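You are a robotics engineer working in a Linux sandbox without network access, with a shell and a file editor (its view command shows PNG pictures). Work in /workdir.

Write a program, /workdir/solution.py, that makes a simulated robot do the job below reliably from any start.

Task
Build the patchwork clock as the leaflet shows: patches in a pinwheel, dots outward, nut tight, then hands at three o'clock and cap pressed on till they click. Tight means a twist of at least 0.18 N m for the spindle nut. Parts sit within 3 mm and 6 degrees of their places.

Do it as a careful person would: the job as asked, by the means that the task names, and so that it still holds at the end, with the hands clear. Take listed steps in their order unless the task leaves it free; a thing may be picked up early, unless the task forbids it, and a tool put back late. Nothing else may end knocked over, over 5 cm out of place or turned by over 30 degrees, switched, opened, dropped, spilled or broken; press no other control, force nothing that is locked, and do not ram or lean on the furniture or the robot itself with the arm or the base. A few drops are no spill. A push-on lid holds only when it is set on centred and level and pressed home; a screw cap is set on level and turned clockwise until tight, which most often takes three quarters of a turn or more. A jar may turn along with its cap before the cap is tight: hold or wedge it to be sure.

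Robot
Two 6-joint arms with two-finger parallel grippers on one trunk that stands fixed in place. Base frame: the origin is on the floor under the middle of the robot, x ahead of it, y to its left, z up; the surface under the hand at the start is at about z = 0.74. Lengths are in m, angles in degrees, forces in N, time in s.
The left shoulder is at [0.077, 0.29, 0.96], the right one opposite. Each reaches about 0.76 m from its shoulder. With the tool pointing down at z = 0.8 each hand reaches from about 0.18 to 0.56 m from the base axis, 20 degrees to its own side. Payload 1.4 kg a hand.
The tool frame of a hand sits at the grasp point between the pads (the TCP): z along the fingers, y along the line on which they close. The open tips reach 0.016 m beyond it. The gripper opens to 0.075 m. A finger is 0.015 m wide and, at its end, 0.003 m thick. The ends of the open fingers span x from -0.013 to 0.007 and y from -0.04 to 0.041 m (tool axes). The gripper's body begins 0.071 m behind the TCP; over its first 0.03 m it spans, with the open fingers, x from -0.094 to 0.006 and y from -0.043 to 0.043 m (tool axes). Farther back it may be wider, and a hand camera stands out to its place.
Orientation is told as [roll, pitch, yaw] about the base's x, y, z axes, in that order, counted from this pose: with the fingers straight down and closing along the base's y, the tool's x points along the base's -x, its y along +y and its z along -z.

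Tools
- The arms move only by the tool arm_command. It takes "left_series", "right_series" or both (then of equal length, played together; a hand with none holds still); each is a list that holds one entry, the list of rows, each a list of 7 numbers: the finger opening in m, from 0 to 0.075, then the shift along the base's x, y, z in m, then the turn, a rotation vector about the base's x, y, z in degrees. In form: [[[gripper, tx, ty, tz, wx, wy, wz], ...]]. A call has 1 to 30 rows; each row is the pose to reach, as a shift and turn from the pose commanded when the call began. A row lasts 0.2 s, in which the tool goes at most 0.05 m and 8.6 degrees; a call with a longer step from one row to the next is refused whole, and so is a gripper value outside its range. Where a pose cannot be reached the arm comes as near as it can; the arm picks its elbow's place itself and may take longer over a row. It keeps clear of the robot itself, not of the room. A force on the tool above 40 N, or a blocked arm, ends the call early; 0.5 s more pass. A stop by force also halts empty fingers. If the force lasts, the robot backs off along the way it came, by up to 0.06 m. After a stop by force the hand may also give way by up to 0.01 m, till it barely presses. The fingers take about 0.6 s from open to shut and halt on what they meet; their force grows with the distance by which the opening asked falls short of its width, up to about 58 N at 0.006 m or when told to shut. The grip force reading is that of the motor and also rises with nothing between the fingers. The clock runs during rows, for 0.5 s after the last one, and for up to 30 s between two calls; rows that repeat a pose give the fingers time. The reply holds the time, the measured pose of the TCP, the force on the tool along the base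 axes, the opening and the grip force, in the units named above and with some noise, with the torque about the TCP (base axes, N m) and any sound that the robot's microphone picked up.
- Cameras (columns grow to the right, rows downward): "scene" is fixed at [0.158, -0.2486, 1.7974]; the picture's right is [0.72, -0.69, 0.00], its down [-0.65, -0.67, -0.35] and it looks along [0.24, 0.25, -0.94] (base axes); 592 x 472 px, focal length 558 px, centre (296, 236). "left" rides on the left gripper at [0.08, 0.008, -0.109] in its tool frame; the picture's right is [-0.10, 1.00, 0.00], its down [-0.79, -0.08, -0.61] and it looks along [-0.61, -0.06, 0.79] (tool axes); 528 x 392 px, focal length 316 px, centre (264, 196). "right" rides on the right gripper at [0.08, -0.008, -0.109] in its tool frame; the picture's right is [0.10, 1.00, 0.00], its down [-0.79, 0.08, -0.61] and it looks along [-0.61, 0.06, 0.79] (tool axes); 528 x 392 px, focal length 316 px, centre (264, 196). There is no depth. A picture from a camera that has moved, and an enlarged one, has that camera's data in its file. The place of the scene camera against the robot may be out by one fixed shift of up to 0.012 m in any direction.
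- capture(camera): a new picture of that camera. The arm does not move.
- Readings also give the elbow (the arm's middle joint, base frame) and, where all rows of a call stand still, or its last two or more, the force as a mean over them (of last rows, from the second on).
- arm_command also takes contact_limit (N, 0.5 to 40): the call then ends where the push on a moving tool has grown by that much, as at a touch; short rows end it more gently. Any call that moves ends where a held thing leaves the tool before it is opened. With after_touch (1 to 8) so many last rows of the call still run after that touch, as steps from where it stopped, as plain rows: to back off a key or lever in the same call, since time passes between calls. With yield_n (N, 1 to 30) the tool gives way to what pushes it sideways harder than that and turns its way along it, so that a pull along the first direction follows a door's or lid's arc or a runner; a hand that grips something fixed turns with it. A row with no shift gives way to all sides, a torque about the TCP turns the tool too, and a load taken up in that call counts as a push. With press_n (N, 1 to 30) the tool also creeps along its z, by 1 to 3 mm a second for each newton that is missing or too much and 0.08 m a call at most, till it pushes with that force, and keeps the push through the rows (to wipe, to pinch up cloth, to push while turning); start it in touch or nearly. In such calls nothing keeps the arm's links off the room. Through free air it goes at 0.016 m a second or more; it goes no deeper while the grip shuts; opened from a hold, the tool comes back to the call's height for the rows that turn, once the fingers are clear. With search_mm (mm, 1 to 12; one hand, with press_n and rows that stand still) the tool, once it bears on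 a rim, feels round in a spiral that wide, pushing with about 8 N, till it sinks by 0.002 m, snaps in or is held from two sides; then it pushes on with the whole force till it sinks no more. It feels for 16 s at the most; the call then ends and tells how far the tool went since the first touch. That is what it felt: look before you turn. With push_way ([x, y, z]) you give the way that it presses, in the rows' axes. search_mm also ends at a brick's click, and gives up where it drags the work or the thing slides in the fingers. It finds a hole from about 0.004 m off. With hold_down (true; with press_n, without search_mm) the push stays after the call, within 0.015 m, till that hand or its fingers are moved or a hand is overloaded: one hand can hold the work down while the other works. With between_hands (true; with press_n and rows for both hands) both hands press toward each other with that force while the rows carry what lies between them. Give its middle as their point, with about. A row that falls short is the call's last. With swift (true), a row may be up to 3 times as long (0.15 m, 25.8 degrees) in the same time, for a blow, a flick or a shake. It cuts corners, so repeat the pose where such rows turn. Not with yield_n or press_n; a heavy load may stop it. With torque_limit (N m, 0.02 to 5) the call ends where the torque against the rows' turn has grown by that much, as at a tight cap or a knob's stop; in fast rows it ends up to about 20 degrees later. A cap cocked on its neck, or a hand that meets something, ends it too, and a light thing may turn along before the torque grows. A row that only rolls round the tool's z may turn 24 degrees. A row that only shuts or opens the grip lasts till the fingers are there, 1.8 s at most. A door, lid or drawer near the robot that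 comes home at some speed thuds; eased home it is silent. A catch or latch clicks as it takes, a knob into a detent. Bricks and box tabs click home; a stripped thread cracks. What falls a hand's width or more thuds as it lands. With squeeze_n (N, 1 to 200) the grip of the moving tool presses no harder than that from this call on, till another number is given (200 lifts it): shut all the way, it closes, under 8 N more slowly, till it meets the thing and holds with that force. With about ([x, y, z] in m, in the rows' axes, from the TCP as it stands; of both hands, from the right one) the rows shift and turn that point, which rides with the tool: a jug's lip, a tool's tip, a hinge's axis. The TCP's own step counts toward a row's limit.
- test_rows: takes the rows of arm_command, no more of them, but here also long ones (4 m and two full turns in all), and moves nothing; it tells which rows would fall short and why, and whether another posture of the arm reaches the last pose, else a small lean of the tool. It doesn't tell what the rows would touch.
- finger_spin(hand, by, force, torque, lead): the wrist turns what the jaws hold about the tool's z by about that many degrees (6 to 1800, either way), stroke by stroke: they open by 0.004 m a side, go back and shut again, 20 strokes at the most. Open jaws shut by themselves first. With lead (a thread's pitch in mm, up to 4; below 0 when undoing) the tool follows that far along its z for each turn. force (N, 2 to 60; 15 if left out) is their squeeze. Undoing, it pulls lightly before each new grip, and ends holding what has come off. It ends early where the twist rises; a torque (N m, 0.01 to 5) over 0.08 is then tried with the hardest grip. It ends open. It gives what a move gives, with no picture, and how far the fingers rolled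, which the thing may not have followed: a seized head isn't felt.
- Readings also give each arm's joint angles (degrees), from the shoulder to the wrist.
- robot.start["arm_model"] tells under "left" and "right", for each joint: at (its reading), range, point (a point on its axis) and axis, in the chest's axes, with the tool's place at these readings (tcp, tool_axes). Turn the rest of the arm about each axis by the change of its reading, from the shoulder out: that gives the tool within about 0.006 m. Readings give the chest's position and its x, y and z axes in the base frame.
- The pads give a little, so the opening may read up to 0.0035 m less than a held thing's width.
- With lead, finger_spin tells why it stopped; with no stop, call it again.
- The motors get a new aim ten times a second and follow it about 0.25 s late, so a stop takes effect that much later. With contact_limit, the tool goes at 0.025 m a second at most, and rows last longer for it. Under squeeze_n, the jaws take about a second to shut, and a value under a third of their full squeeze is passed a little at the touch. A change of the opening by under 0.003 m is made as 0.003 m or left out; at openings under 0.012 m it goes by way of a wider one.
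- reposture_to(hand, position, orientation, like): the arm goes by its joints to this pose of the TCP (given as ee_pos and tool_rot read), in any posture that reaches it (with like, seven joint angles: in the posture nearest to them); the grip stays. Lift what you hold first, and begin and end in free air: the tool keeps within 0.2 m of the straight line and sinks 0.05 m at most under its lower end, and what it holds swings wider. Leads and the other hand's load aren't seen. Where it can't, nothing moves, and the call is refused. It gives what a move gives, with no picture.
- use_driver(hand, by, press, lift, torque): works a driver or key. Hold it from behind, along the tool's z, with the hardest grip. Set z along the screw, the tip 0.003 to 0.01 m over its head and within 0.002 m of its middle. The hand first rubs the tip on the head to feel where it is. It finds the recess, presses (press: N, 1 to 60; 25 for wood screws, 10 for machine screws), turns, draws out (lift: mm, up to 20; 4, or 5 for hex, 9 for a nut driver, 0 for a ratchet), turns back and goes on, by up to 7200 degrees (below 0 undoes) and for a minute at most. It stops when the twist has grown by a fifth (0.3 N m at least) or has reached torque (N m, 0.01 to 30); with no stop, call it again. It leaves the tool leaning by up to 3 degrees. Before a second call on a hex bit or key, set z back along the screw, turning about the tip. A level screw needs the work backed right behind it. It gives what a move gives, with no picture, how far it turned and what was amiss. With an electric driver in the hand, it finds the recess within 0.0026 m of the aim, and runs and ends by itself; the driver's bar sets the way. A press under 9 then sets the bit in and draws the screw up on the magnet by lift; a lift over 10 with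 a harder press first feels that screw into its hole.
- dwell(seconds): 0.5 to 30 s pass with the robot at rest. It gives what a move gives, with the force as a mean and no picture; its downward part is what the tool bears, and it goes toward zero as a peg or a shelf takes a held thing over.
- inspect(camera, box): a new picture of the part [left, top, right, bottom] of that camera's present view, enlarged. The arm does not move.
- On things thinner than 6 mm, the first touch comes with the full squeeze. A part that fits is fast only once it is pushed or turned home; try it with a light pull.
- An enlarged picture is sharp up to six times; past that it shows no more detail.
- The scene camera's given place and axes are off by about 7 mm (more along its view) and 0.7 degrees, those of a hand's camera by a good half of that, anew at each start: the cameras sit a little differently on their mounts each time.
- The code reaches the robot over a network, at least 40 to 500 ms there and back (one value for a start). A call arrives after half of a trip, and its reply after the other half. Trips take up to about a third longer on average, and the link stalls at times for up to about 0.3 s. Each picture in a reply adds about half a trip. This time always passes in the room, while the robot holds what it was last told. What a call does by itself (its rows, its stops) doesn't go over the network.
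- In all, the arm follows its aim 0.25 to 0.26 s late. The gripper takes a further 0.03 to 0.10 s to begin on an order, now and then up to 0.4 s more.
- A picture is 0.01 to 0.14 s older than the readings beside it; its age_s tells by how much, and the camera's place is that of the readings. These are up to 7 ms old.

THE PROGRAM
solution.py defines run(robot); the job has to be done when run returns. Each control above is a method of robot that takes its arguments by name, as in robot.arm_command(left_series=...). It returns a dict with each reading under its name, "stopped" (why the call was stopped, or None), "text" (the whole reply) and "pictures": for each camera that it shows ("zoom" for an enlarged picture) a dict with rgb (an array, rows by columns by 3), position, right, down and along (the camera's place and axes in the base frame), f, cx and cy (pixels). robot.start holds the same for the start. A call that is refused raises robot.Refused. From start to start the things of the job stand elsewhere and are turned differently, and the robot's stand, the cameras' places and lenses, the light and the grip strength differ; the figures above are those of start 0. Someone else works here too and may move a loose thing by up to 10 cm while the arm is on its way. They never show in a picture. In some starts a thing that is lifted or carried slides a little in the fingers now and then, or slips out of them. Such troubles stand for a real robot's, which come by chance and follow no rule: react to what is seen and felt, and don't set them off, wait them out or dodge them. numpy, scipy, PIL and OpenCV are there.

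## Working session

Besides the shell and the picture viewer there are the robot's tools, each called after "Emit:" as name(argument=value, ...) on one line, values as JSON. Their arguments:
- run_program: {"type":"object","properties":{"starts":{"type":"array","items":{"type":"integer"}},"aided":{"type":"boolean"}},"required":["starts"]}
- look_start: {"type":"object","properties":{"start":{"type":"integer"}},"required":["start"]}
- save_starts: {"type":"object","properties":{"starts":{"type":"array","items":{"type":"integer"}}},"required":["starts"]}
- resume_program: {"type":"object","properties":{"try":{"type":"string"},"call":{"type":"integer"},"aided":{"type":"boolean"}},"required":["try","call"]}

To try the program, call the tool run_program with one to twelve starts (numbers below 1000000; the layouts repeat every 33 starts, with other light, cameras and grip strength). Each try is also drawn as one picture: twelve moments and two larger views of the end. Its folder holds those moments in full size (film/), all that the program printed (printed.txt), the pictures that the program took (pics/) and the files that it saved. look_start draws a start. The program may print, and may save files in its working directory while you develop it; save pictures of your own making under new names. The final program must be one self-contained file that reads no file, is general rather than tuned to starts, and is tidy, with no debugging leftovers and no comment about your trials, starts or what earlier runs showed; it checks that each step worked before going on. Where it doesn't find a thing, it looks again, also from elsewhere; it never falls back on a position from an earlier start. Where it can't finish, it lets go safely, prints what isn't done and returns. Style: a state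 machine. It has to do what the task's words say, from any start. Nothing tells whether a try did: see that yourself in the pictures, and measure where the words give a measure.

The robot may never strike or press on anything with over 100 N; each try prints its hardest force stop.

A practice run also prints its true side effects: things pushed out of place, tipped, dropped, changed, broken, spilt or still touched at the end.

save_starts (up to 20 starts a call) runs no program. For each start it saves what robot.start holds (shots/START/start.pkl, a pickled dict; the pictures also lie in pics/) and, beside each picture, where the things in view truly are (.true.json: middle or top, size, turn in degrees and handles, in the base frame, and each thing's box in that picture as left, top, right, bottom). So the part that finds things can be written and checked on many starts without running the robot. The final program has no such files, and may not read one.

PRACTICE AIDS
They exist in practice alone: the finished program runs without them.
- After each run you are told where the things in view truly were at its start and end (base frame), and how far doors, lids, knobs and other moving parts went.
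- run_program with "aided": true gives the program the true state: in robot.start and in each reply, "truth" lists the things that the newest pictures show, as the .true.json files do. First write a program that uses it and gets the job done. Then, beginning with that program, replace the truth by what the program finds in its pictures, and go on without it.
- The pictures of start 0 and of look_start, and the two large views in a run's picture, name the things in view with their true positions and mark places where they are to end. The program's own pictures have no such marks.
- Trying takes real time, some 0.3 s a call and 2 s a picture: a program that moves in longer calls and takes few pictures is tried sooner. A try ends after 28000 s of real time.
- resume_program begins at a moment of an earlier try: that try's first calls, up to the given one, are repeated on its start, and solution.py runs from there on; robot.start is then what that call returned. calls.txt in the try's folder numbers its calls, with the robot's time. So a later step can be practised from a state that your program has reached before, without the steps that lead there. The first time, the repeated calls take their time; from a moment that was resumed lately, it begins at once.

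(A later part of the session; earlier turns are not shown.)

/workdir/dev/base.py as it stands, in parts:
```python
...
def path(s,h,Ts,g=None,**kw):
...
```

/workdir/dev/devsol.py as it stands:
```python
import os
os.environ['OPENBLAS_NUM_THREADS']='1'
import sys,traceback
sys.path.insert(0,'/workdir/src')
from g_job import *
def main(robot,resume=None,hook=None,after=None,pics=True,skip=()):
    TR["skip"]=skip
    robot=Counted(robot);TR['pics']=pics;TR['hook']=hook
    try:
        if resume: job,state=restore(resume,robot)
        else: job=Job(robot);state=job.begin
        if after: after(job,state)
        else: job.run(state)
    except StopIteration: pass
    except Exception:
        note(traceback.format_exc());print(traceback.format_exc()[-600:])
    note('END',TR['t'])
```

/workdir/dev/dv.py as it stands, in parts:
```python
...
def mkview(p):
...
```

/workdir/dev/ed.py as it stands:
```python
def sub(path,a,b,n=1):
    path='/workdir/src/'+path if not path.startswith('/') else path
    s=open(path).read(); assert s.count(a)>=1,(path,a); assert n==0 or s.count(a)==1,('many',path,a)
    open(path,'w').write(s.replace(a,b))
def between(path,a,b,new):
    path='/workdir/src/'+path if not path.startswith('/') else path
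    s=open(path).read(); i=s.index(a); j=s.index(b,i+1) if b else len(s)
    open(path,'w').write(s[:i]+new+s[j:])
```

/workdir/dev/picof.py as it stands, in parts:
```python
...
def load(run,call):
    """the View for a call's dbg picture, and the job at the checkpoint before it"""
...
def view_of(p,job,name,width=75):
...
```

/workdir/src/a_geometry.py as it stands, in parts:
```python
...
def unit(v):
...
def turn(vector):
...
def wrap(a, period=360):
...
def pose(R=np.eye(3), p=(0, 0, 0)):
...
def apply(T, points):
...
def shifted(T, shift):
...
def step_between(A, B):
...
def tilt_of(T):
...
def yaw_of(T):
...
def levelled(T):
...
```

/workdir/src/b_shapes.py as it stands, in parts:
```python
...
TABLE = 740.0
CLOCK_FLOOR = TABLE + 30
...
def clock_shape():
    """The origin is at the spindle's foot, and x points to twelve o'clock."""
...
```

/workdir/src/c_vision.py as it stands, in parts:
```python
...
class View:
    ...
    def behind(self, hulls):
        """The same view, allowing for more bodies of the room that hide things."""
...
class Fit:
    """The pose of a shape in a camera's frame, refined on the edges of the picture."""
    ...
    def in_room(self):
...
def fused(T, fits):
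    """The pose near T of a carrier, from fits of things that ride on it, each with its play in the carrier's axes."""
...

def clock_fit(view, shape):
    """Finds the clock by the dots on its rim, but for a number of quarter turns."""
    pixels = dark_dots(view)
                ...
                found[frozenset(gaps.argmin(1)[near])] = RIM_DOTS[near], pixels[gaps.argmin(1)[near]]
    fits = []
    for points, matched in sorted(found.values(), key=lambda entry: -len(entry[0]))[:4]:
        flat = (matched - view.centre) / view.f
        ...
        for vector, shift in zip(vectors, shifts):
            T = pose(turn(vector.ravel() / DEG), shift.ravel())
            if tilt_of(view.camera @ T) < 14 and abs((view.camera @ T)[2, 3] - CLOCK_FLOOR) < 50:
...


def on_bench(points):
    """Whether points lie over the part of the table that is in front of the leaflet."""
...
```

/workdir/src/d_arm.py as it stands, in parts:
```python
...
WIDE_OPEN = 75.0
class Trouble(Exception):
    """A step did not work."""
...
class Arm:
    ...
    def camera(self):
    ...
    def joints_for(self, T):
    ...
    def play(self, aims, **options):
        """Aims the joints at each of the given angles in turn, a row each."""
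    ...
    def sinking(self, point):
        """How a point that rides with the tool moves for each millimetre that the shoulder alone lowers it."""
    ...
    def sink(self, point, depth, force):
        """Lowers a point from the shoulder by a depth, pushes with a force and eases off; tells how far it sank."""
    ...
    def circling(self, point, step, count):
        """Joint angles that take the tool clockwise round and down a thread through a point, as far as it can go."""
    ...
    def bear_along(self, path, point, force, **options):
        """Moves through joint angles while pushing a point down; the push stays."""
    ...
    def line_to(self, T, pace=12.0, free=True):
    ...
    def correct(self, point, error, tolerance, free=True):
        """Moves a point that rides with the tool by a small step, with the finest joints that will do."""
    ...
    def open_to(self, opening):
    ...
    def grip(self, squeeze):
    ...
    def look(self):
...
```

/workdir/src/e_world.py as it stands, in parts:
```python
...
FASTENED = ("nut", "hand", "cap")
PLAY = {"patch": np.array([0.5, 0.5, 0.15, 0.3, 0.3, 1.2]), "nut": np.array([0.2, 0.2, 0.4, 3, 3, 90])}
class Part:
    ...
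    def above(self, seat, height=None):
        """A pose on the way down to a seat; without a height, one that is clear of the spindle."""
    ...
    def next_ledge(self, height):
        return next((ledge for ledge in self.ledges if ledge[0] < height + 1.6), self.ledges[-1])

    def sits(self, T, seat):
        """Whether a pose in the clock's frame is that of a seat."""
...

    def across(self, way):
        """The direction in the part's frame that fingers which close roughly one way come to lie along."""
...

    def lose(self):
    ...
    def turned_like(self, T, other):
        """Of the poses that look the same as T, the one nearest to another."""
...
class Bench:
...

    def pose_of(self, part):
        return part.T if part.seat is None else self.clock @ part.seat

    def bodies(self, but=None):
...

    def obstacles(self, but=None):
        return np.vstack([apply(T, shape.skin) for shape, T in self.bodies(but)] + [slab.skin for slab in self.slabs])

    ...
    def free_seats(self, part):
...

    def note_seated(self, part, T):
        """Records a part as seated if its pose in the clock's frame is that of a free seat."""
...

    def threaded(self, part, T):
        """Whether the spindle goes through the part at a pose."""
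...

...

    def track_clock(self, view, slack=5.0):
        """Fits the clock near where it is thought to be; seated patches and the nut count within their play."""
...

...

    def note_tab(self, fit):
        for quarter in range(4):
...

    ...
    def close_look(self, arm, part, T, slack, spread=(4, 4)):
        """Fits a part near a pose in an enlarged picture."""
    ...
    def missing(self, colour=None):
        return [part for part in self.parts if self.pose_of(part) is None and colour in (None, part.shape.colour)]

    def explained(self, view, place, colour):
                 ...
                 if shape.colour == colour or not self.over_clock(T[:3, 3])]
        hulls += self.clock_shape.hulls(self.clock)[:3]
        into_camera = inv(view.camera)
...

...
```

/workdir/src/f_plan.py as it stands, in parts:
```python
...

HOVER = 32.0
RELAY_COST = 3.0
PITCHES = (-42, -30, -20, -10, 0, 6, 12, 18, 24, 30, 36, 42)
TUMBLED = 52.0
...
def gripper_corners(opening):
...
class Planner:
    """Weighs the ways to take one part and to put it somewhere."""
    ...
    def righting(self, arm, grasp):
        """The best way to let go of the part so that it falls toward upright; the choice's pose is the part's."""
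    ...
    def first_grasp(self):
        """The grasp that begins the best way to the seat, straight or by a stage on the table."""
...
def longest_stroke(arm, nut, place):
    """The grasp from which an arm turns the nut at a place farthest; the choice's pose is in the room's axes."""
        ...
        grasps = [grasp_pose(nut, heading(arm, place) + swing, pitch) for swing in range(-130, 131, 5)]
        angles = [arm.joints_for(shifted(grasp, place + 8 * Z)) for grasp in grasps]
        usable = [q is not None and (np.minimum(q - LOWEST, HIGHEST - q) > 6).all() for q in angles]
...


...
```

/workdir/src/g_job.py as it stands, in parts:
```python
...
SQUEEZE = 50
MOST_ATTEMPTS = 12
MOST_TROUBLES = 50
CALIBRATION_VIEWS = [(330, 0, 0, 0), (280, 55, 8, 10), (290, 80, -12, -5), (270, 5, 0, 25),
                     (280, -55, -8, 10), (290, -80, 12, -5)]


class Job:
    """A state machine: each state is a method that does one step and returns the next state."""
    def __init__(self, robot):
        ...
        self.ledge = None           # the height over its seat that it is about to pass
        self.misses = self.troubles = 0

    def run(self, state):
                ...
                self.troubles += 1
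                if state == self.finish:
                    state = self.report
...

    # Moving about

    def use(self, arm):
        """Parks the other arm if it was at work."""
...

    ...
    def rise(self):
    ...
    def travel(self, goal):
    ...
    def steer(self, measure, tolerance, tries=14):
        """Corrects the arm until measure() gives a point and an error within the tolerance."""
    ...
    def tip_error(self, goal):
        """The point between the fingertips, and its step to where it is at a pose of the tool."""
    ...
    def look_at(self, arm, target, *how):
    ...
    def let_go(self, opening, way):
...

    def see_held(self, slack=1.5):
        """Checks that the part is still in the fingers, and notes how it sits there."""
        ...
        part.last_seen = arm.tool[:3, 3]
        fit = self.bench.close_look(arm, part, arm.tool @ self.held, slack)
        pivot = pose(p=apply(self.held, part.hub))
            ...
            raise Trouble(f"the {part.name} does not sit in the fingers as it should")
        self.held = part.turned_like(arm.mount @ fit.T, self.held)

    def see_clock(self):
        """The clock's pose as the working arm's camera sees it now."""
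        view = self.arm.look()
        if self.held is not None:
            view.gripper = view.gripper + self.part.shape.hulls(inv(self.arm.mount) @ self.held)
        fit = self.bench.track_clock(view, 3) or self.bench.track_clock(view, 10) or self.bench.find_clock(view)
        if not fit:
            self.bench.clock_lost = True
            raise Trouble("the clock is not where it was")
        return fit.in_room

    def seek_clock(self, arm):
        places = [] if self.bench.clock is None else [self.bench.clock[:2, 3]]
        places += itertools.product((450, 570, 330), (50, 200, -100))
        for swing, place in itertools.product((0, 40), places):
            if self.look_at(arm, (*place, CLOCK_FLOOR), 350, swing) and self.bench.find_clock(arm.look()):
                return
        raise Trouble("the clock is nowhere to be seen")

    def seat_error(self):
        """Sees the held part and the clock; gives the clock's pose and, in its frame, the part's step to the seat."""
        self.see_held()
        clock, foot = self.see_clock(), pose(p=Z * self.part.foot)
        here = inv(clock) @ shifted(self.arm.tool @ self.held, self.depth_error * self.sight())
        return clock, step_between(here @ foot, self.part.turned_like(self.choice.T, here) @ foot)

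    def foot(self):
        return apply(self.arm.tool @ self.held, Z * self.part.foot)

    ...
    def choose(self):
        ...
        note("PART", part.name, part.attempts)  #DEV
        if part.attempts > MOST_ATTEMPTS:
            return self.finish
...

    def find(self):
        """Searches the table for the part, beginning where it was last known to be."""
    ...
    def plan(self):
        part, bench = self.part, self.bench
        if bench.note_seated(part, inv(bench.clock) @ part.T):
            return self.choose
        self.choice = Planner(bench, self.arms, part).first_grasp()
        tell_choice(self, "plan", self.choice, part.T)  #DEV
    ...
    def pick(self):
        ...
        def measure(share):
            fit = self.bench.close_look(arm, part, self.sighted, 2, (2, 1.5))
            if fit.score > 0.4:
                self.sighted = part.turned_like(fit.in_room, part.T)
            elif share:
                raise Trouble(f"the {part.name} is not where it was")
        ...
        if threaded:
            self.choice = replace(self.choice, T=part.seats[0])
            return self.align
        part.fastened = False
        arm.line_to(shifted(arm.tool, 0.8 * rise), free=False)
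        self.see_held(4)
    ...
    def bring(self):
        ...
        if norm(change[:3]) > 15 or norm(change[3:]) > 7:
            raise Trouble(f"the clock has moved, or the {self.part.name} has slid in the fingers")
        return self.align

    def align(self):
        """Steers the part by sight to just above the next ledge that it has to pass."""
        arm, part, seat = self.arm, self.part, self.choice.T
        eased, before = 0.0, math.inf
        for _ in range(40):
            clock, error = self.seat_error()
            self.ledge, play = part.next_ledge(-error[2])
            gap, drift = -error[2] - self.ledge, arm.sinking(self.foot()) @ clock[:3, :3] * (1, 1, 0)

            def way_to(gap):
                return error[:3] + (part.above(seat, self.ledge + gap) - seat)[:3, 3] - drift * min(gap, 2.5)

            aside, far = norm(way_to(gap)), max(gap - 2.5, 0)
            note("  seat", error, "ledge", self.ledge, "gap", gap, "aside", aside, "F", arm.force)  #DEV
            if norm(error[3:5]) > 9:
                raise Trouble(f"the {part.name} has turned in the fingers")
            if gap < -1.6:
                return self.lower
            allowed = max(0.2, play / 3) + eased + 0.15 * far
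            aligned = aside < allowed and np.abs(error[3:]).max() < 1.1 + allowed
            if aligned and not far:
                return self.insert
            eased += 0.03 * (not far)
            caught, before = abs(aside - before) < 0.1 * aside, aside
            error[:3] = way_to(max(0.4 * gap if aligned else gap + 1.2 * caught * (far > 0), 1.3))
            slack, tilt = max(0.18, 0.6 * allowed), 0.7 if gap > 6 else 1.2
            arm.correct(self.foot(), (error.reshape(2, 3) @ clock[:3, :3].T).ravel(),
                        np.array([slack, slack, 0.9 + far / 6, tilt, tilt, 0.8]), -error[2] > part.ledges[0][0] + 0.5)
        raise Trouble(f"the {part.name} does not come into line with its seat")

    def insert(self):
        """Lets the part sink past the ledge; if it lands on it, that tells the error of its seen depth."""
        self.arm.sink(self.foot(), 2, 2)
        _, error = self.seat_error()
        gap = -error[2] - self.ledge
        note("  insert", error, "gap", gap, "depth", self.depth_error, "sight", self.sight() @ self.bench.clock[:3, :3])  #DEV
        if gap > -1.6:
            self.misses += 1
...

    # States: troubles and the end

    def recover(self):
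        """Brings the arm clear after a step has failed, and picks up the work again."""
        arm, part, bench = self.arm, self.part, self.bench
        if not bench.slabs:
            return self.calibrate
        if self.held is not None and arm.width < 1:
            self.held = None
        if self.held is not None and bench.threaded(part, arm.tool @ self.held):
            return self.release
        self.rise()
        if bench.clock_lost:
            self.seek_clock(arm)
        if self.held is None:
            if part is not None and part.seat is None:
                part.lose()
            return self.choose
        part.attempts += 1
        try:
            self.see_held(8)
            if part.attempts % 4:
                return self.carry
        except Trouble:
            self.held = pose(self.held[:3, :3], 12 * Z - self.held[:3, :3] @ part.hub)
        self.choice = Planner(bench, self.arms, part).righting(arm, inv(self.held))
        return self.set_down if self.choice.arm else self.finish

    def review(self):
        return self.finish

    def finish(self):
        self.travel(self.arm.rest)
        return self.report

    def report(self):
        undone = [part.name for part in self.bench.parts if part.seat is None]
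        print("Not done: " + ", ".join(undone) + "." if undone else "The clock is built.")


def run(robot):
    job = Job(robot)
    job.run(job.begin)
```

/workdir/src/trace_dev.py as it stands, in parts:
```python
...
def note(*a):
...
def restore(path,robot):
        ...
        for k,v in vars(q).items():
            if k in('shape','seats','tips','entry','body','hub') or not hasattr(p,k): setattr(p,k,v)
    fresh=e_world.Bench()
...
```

```bash
cd /workdir/dev && python3 - <<'E'
from ed import *
between('e_world.py','    def track_clock(','    def note_tab(','''    def clock_fit(self, view, clock, slack):
        """Fits the clock near a pose; the patches and the nut that sit on it count within their play."""
        T, seated = inv(view.camera) @ clock, [part for part in self.parts if part.seat is not None]
        things = [(self.clock_shape, np.eye(4), np.zeros(6))]
        things += [(part.shape, part.seat, PLAY[part.kind]) for part in seated if part.kind in PLAY]
        views = [view.behind(self.hulls(shape, clock[:3, 3], clock)) for shape, _, _ in things]
        for reach in (slack, 2)[:len(things)]:
            fits = [Fit(seen, shape, T @ seat, reach, (reach, 2)) for seen, (shape, seat, _) in zip(views, things)]
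            shown = [(fit, play) for fit, (_, _, play) in zip(fits, things) if fit.share_seen > 0.05]
            T = fused(T, [(fit, play) for fit, play in shown if fit.score > 0.5])
        show("clock", *fits)  #DEV
        fits[0].T, fits[0].score = T, np.median([fit.score for fit, _ in shown] or 0)
        return fits[0]

    def adopt_clock(self, fits):
        fit = max((fit for fit in fits if fit.score > 0.55), key=by_score, default=None)
        if fit:
            self.clock, self.clock_lost = levelled(fit.in_room), False
        return fit

    def track_clock(self, view, slack=5.0):
        """Looks for the clock near where it is thought to be."""
        return self.adopt_clock([self.clock_fit(view, self.clock, slack)])

    def find_clock(self, view):
        """Looks for the clock anywhere in a view; it is taken to have turned as little as can be."""
        yaw = 0 if self.clock is None else yaw_of(self.clock)
        return self.adopt_clock(self.clock_fit(view, T @ pose(rz(90 * round(wrap(yaw - yaw_of(T)) / 90))), 4)
                                for T in clock_guesses(view))

''')
between('e_world.py','    def pose_of(','    def obstacles(','''    def bodies(self, but, clock=None):
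        """The shapes and poses of the known things but one; the clock may be supposed to be at another pose."""
        clock = self.clock if clock is None else clock
        things = [(part.shape, part.T if part.seat is None else clock @ part.seat) for part in self.parts]
        return [(shape, T) for shape, T in things + [(self.clock_shape, clock)] if T is not None and shape is not but]

    def hulls(self, but, near, clock=None):
        return [hull for shape, T in self.bodies(but, clock) if norm(T[:3, 3] - near) < 150 for hull in shape.hulls(T)]

''')
sub('e_world.py','if self.pose_of(part) is None and colour in','if part.T is part.seat is None and colour in')
sub('c_vision.py','''def clock_fit(view, shape):
    """Finds the clock by the dots on its rim, but for a number of quarter turns."""''','''def clock_guesses(view):
    """Poses of the clock, but for a number of quarter turns, that suit the dots in a view."""''')
sub('c_vision.py','''    fits = []
    for points, matched''','''    for points, matched''')
between('c_vision.py','            T = pose(turn(vector.ravel()','def on_bench','''            T = view.camera @ pose(turn(vector.ravel() / DEG), shift.ravel())
            if tilt_of(T) < 14 and abs(T[2, 3] - CLOCK_FLOOR) < 50:
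                yield T


''')
# seats
between('e_world.py','    def sits(','    def across(','''    def sits(self, T, seat, eye):
        """Whether a pose that is seen from a point, both in the clock's frame, is that of a seat."""
        error, sight = step_between(seat, self.turned_like(T, seat)), unit(T[:3, 3] - eye)
        error[:3] -= sight * np.clip(error[:3] @ sight, -3, 3)
        tilt = 12 if self.on_spindle else 3
        return (np.abs(error) < (1.8, 1.8, 1.2, tilt, tilt, 4.5)).all()

''')
between('e_world.py','    def note_seated(','    def threaded(','''    def seat_near(self, part):
        """The free seat in which a part may be sitting already, if any."""
        T = inv(self.clock) @ part.T
        if part.fastened or part.kind not in FASTENED:
            return next((seat for seat in self.free_seats(part) if norm((seat - T)[:3, 3]) < 8), None)
        return None

''')
sub('trace_dev.py',"'entry','body'","'ledges','body'")
# job
sub('g_job.py','''        self.misses = self.troubles = 0
''','''        self.clock = None           # the clock's pose as the working arm saw it last
        self.misses = self.troubles = self.strokes = 0
''')
between('g_job.py','                if state == self.finish:','    # Moving about','''                state = self.recover if self.troubles < MOST_TROUBLES + 5 else self.report

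''')
between('g_job.py','        self.held = part.turned_like(arm.mount @ fit.T, self.held)','    def seek_clock','''        held = part.turned_like(arm.mount @ fit.T, self.held)
        sight, slip = arm.mount[:3, :3] @ unit(fit.T[:3, 3]), apply(held, part.hub) - apply(self.held, part.hub)
        believable = math.inf if slack > 1 else 0.15 + 2 * norm(np.cross(sight, slip))
        self.held = shifted(held, sight * (np.clip(slip @ sight, -believable, believable) - slip @ sight))

    def see_clock(self):
        """Notes the clock's pose as the working arm's camera sees it now."""
        view = self.arm.look()
        if self.held is not None:
            view.gripper = view.gripper + self.part.shape.hulls(inv(self.arm.mount) @ self.held)
        fit = self.bench.track_clock(view, 3) or self.bench.track_clock(view, 10) or self.bench.find_clock(view)
        if not fit:
            self.bench.clock_lost = True
            raise Trouble("the clock is not where it was")
        self.clock = fit.in_room

    def see_seated(self, part, seat):
        """Looks at a seat; gives the part's fit there and whether it sits in it."""
        fit, into_clock = self.bench.close_look(self.arm, part, self.clock @ seat, 4), inv(self.clock)
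        keep("seated " + part.name, view=fit.view, T=fit.T, clock=self.clock, seat=seat)  #DEV
        sits = fit.score > 0.4 and part.sits(into_clock @ fit.in_room, seat, (into_clock @ self.arm.camera)[:3, 3])
        note("RESULT", part.name, sits, fit.score, fit.share_seen, step_between(seat, part.turned_like(into_clock @ fit.in_room, seat)))  #DEV
        return fit, sits

''')
sub('g_job.py','def see_held(self, slack=1.5):','def see_held(self, slack=1.0):')
sub('g_job.py','arm.tool @ self.held, slack)','arm.tool @ self.held, slack + 0.5)')
between('g_job.py','    def seat_error(','    def foot(','''    def seat_error(self):
        """The step of the held part's foot to its seat, in the clock's frame."""
        foot = pose(p=Z * self.part.foot)
        here = inv(self.clock) @ shifted(self.arm.tool @ self.held, self.depth_error * self.sight())
        return step_between(here @ foot, self.part.turned_like(self.choice.T, here) @ foot)

''')
between('g_job.py','        if part.attempts > MOST_ATTEMPTS:','    def find(','''        if part.attempts > MOST_ATTEMPTS or self.troubles > MOST_TROUBLES:
            return self.finish
        return self.find if part.T is None else self.plan

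''')
between('g_job.py','        if bench.note_seated(part, inv(bench.clock) @ part.T):','        self.choice = Planner(bench, self.arms, part).first_grasp()','''        seat = bench.seat_near(part)
        if seat is not None and not self.unconfirmed({part: seat}):
            part.T, part.seat = None, seat
            return self.choose
        if part.kind == "nut" and bench.threaded(part, part.T) and part.T[2, 3] < bench.clock[2, 3] + 34:
            return self.regrip
''')
sub('g_job.py','''            fit = self.bench.close_look(arm, part, self.sighted, 2, (2, 1.5))
''','''            fit = self.bench.close_look(arm, part, self.sighted, 2, (2, 1.5))
            if fit.score < 0.5:
                fit = self.bench.close_look(arm, part, self.sighted, 9 if share else 4)
''')
sub('g_job.py','''            self.choice = replace(self.choice, T=part.seats[0])
            return self.align''','''            self.choice = replace(self.choice, T=part.seats[0])
            self.see_held(4)
            self.see_clock()
            return self.align''')
between('g_job.py','''            raise Trouble(f"the clock has moved, or''','    # States: troubles and the end','''            raise Trouble(f"the clock has moved, or the {self.part.name} has slid in the fingers")
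        self.see_held(1.2)
        return self.align

    def align(self):
        """Steers the part by sight to just above the next ledge that it has to pass."""
        arm, part, seat = self.arm, self.part, self.choice.T
        eased, before, hunch = 0.0, math.inf, rz(137 * self.misses) @ X * 0.5 * math.sqrt(max(self.misses - 2, 0))
        for _ in range(40):
            error = self.seat_error()
            self.ledge, play = part.next_ledge(-error[2])
            gap, drift = -error[2] - self.ledge, arm.sinking(self.foot()) @ self.clock[:3, :3] * (1, 1, 0)

            def way_to(gap):
                return error[:3] + (part.above(seat, self.ledge + gap) - seat)[:3, 3] - drift * min(gap, 3) + hunch

            aside, far = norm(way_to(gap)), max(gap - 3, 0)
            note("  seat", error, "ledge", self.ledge, "gap", gap, "aside", aside, "F", arm.force)  #DEV
            if norm(error[3:5]) > 9:
                raise Trouble(f"the {part.name} has turned in the fingers")
            if gap < -PASSED:
                return self.lower
            allowed = 0.25 + play / 3 + eased + 0.15 * far
            aligned = aside < allowed and np.abs(error[3:]).max() < 1.1 + allowed
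            if aligned and not far:
                return self.insert
            eased += 0.04 * (not far)
            caught, before = abs(aside - before) < 0.1 * aside, aside
            error[:3] = way_to(max(0.3 * gap if aligned else gap + 1.2 * caught * (far > 0), 1.5))
            slack, tilt = 0.6 * allowed, 0.7 if gap > 6 else 1.2
            arm.correct(self.foot(), (error.reshape(2, 3) @ self.clock[:3, :3].T).ravel(),
                        np.array([slack, slack, 0.9 + far / 6, tilt, tilt, 0.8]), gap > 0.5)
            if caught or gap < 0.5:
                self.see_held()
            self.see_clock()
        raise Trouble(f"the {part.name} does not come into line with its seat")

    def insert(self):
        """Lets the part sink past the ledge; if it lands on it, that tells the error of its seen depth."""
        gap = -self.seat_error()[2] - self.ledge
        if self.arm.sink(self.foot(), max(gap, 1), 2) < gap + PASSED + 0.7:
            self.arm.sink(self.foot(), 0, 5)
        self.see_held()
        self.see_clock()
        gap = -self.seat_error()[2] - self.ledge
        note("  insert", self.seat_error(), "gap", gap, "depth", self.depth_error, "sight", self.sight() @ self.bench.clock[:3, :3])  #DEV
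        if self.part.kind == "nut" and self.ledge == self.part.ledges[-1][0] and (gap < -1 or self.misses > 1):
            return self.screw
        if gap > -PASSED:
            self.misses += 1
            self.depth_error -= 0.7 * np.clip(gap, -2, 2) / self.sight()[2] * self.part.on_spindle
            if self.misses > 9:
                raise Trouble(f"the {self.part.name} does not go in")
        return self.align

    def lower(self):
        """Slides the part down its pocket or its step of the spindle, turning it true."""
        part, before = self.part, math.inf
        low_enough = 3.5 if part.kind in FASTENED else 0.8
        for _ in range(8):
            error = self.seat_error()
            note("  lower", error)  #DEV
            height, turn_needed = -error[2], error[5]
            if (height < low_enough or height > before - 0.4) and abs(turn_needed) < 1.5:
                break
            self.arm.correct(self.foot(), np.r_[-self.clock[:3, 2] * max(height - 4, 0), 0, 0, turn_needed],
                             np.array([0.3, 0.3, 0.5, 1, 1, 0.8]), False)
            self.arm.sink(self.foot(), 1, 4)
            self.see_held()
            self.see_clock()
            before = height
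        return {"nut": self.screw, "hand": self.click, "cap": self.click}.get(part.kind, self.release)

    def screw(self):
        """Turns the nut by one stroke of the wrist, or until it grows stiff."""
        arm, hub = self.arm, apply(self.arm.tool @ self.held, self.part.hub)
        self.strokes += 1
        try:
            arm.bear_along(arm.circling(hub, 6, 40) or [arm.q], hub, 4, torque_limit=STIFF_TWIST)
        except Stopped:
            note("stroke stopped", self.strokes, arm.q, arm.torque)  #DEV
            return self.tighten
        note("stroke", self.strokes, arm.q, "lag", arm.aim - arm.q, arm.force, arm.torque, "w", arm.width, "dp", apply(arm.tool @ self.held, self.part.hub) - hub)  #DEV
        return self.regrip

    def regrip(self):
        """Lets go of the nut, turns the wrist back and takes hold again by sight."""
        part = self.part
        if self.held is not None:
            part.T = self.arm.tool @ self.held
            self.let_go(50, 10 * Z)
        if self.strokes > MOST_STROKES:
            return self.finish
        self.choice = min((longest_stroke(arm, part, part.T[:3, 3]) for arm in self.arms),
                          key=lambda choice: choice.cost + 4 * (choice.arm is not self.arm))
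        arm, grasp = self.choice.arm, self.choice.T
        if arm is None:
            raise Trouble("the nut is out of reach")
        self.use(arm)
        arm.opening = self.choice.opening
        self.travel(arm.joints_for(shifted(grasp, part.T[:3, 3] + STROKE_HOVER * Z)))
        self.see_clock()
        height = self.see_nut()

        def measure():
            self.see_clock()
            return self.tip_error(goal())

        def goal():
            return self.clock @ pose(rz(-yaw_of(self.clock)), height * Z) @ grasp

        arm.line_to(goal(), 6, free=False)
        self.steer(measure, (1.2, 1.2, 0.9, 2.5, 2.5, 6))
        self.held, self.choice.T = inv(arm.tool) @ self.clock @ pose(p=height * Z), part.seats[0]
        self.held[1, 3] = self.depth_error = 0.0
        part.lose()
        arm.grip(SQUEEZE)
        return self.screw

    def tighten(self):
        """Turns the nut on in small steps, bearing down so that the clock stays put, until the twist is enough."""
        arm, hub = self.arm, apply(self.arm.tool @ self.held, self.part.hub)
        for q in arm.circling(hub, 2, 14):
            arm.bear_along([q], hub, 9)
            note("  tighten", arm.q[5], "lag", arm.aim - arm.q, arm.force, arm.torque, "w", arm.width)  #DEV
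            if arm.twist > TIGHT_READING:
                self.part.fastened = True
                return self.release
        return self.screw

    def click(self):
        """Presses harder and harder until the part is heard to snap on."""
        for force in (10, 18, 25, 31):
            if not self.arm.clicked:
                self.arm.sink(self.foot(), 1, force)
                note("  click", force, self.arm.clicked, self.seat_error())  #DEV
        return self.release

    def release(self):
        """Lets go, and checks from above that the part sits in its place."""
        arm, part = self.arm, self.part
        part.fastened |= arm.clicked and part.kind in ("hand", "cap")
        left_at = inv(self.clock) @ arm.tool @ self.held
        self.let_go(self.choice.opening, 20 * Z)
        self.rise()
        arm.open_to(WIDE_OPEN)
        self.see_clock()
        fit, sits = self.see_seated(part, self.choice.T)
        if sits and (part.fastened or part.kind not in FASTENED):
            part.seat = self.choice.T
            return self.choose
        fit = max(fit, self.bench.close_look(arm, part, self.clock @ left_at, 4), key=by_score)
        if fit.score > 0.45:
            part.T = self.bench.clock @ inv(self.clock) @ fit.in_room
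        return self.choose

''')
sub('g_job.py','''    def seek_clock(self, arm):''','''    def see_nut(self):
        """The height of the nut on the spindle."""
        part = self.part
        T = self.clock @ pose(p=Z * np.clip(part.T[2, 3] - self.clock[2, 3], 19, 27))
        fit = self.bench.close_look(self.arm, part, T, 6)
        if fit.score < 0.35:
            raise Trouble("the nut is not on the spindle")
        seen, eye = apply(inv(self.clock), np.array([fit.in_room[:3, 3], self.arm.camera[:3, 3]]))
        sight = seen - eye
        height = seen[2] - sight[2] * (seen[:2] @ sight[:2]) / (sight[:2] @ sight[:2])
        note("  nut", fit.score, seen, height, tilt_of(inv(self.clock) @ fit.in_room), "clock", self.clock[:3, 3], yaw_of(self.clock))  #DEV
        part.T = self.clock @ pose(p=height * Z)
        return height

    def unconfirmed(self, seats):
        """Looks at the clock from several sides; gives those of some parts that are never seen in their seats."""
        seats = dict(seats)
        for arm, how in itertools.product(sorted(self.arms, key=lambda arm: arm is not self.arm), REVIEW_VIEWS):
            if seats and self.look_at(arm, self.bench.clock[:3, 3] + 20 * Z, *how):
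                self.see_clock()
                seats = {part: seat for part, seat in seats.items() if not self.see_seated(part, seat)[1]}
        return list(seats)

    def seek_clock(self, arm):''')
between('g_job.py','    def recover(','    def report(','''    def recover(self):
        """Brings the arm clear after a step has failed, and picks up the work again."""
        arm, part, bench = self.arm, self.part, self.bench
        if not bench.slabs:
            return self.calibrate if self.troubles < 8 else self.finish
        if self.held is not None and arm.width < 1:
            self.held = None
        if self.held is not None and bench.threaded(part, arm.tool @ self.held):
            return self.release
        self.rise()
        if bench.clock_lost:
            self.seek_clock(arm)
        if self.held is None:
            if part is not None and part.seat is None:
                part.lose()
            return self.choose
        part.attempts += 1
        try:
            self.see_held(8)
            if part.attempts % 4 and self.troubles < MOST_TROUBLES:
                return self.carry
        except Trouble:
            self.held = pose(self.held[:3, :3], 12 * Z - self.held[:3, :3] @ part.hub)
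        self.choice = Planner(bench, self.arms, part).righting(arm, inv(self.held))
        return self.set_down if self.choice.arm else self.finish

    def review(self):
        """Checks every part of the finished clock once more."""
        for part in self.unconfirmed({part: part.seat for part in self.bench.parts if part.seat is not None}):
            part.lose()
        return self.finish

    def finish(self):
        """Parks the arm, after laying on the table anything that it still holds."""
        arm = self.arm
        self.travel(arm.rest)
        if self.held is not None:
            points = np.r_[gripper_corners(arm.width), apply(self.held, self.part.shape.corners)]
            height = apply(arm.tool, points)[:, 2].min() - TABLE
            arm.line_to(shifted(arm.tool, -height * Z), 8, free=False)
            self.let_go(WIDE_OPEN, height * Z)
        return self.report

''')
sub('g_job.py','MOST_TROUBLES = 50\n','''MOST_TROUBLES = 50
MOST_STROKES = 45
STIFF_TWIST = 0.12
TIGHT_READING = 0.5  # N m; the reading holds up to 0.2 N m of the wrist's own friction
REVIEW_VIEWS = [(240, 0, 0, -15), (240, 70, 0, -5), (240, -70, 0, -5)]
''')
sub('e_world.py','PLAY = ','PASSED = 1.6  # how far below a ledge a part must be seen to count as past it\nPLAY = ')
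sub('e_world.py','height + 1.6)','height + PASSED)')
sub('f_plan.py','HOVER = 32.0\n','HOVER = 32.0\nSTROKE_HOVER = 16.0\n')
sub('f_plan.py','place + 8 * Z','place + STROKE_HOVER * Z')
E
cd ../src && python3 -c "import g_job" && grep -n "pose_of\|note_seated\|\.clicks" *.py
```

```text
(no output)
```

```bash
cd /workdir/dev && python3 - <<'E'
from ed import *
sub('e_world.py','self.clock_shape.hulls(self.clock)[:3]','self.clock_shape.hulls(self.clock)[:1]')
E
cd /workdir && cat > solution.py <<'E'
import sys; sys.path.insert(0,'/workdir/dev')
from devsol import *
import time
T0=time.time()
def hook(job,state):
    if job.troubles>=6 or time.time()-T0>1500: raise StopIteration
def run(robot):
    note(os.getcwd())
    short=any(os.getcwd().endswith(f'start{n}') for n in (24,9,13,18))
    main(robot,hook=hook,skip=('strip','patch') if short else ())
E
df -h /workdir | tail -1; du -sh runs; head -3 runs/026_start1/printed.txt
```

```text
/dev/vda        252G  5.1G   77G   7% /
3.5G	runs
```

```bash
cd /workdir/dev && cat > t1.py <<'E'
from picof import *
# offline check of the new clock tracking on old pictures
for run,call,name in (('024_start2',172-2,'right'),):
    pass
F=sorted(glob.glob('../runs/016_start0/dbg/*_clock.jpg'));print(F[-3:])
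job,_=restore('/workdir/runs/024_start1/ck/0064_choose.pkl',None)
s=pickle.load(open('/workdir/shots/1/start.pkl','rb'))
for h in ('left','right'):
    p=dict(s['pictures'][h],cam=h,r=s);v=mkview(p);f=job.bench.find_clock(v);print(h,f and (f.score,f.in_room[:3,3],yaw_of(f.in_room)))
c=longest_stroke(job.arms[1],job.bench.parts[9],job.bench.clock[:3,3]+20*Z);print(c.cost,c.arm.joints_for(shifted(c.T,job.bench.clock[:3,3]+20*Z)))
call=int(os.path.basename(F[-2])[:4]);p,job=load('016_start0',call)
print([(q.name,q.seat is not None) for q in job.bench.parts])
v=view_of(p,job,job.arm.name);t=time.time();f=job.bench.track_clock(v,3);print(f.score,f.in_room[:3,3],tilt_of(f.in_room),time.time()-t)
g=Fit(f.view,f.shape,f.T,2);print(step_between(f.in_room,g.in_room))
E
python3 t1.py
```

```text
['../runs/016_start0/dbg/0218_29_clock.jpg', '../runs/016_start0/dbg/0221_31_clock.jpg', '../runs/016_start0/dbg/0225_32_clock.jpg']
left None
right (np.float64(0.9511314111064633), array([417.91,  -9.33, 761.7 ]), 3.431846612187962)
-37.0 [ 38.32  51.08  70.86  62.44  13.87 108.11]
[('centre square', False), ('strip 1', False), ('strip 2', False), ('strip 3', False), ('strip 4', False), ('red patch', False), ('teal patch', False), ('yellow patch', False), ('blue patch', False), ('nut', False), ('hour hand', False), ('minute hand', False), ('cap', False)]
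0.5629714188303607 [441.81 105.68 769.69] 0.10706392738134352 0.04162120819091797
[-0.  0. -0.  0. -0. -0.]
```

```bash
cd /workdir && cat >> dev/devsol.py <<'E'
def is_start(robot,*ns):
    def key(s): return np.r_[s['left_ee_pos'],s['right_ee_pos'],s['pictures']['scene']['position']]
    return any(np.abs(key(robot.start)-key(pickle.load(open(f'/workdir/shots/{n}/start.pkl','rb')))).max()<6e-4 for n in ns)
E
sed -i 's/short=any.*/short=is_start(robot,24,9,13,18)/' solution.py; ls shots | tr '\n' ' '; cat solution.py
```

```text
0 1 10 11 12 13 14 15 16 17 18 19 2 20 21 22 23 24 25 26 27 28 29 3 30 31 32 4 5 6 7 8 9 import sys; sys.path.insert(0,'/workdir/dev')
from devsol import *
import time
T0=time.time()
def hook(job,state):
    if job.troubles>=6 or time.time()-T0>1500: raise StopIteration
def run(robot):
    note(os.getcwd())
    short=is_start(robot,24,9,13,18)
    main(robot,hook=hook,skip=('strip','patch') if short else ())
```

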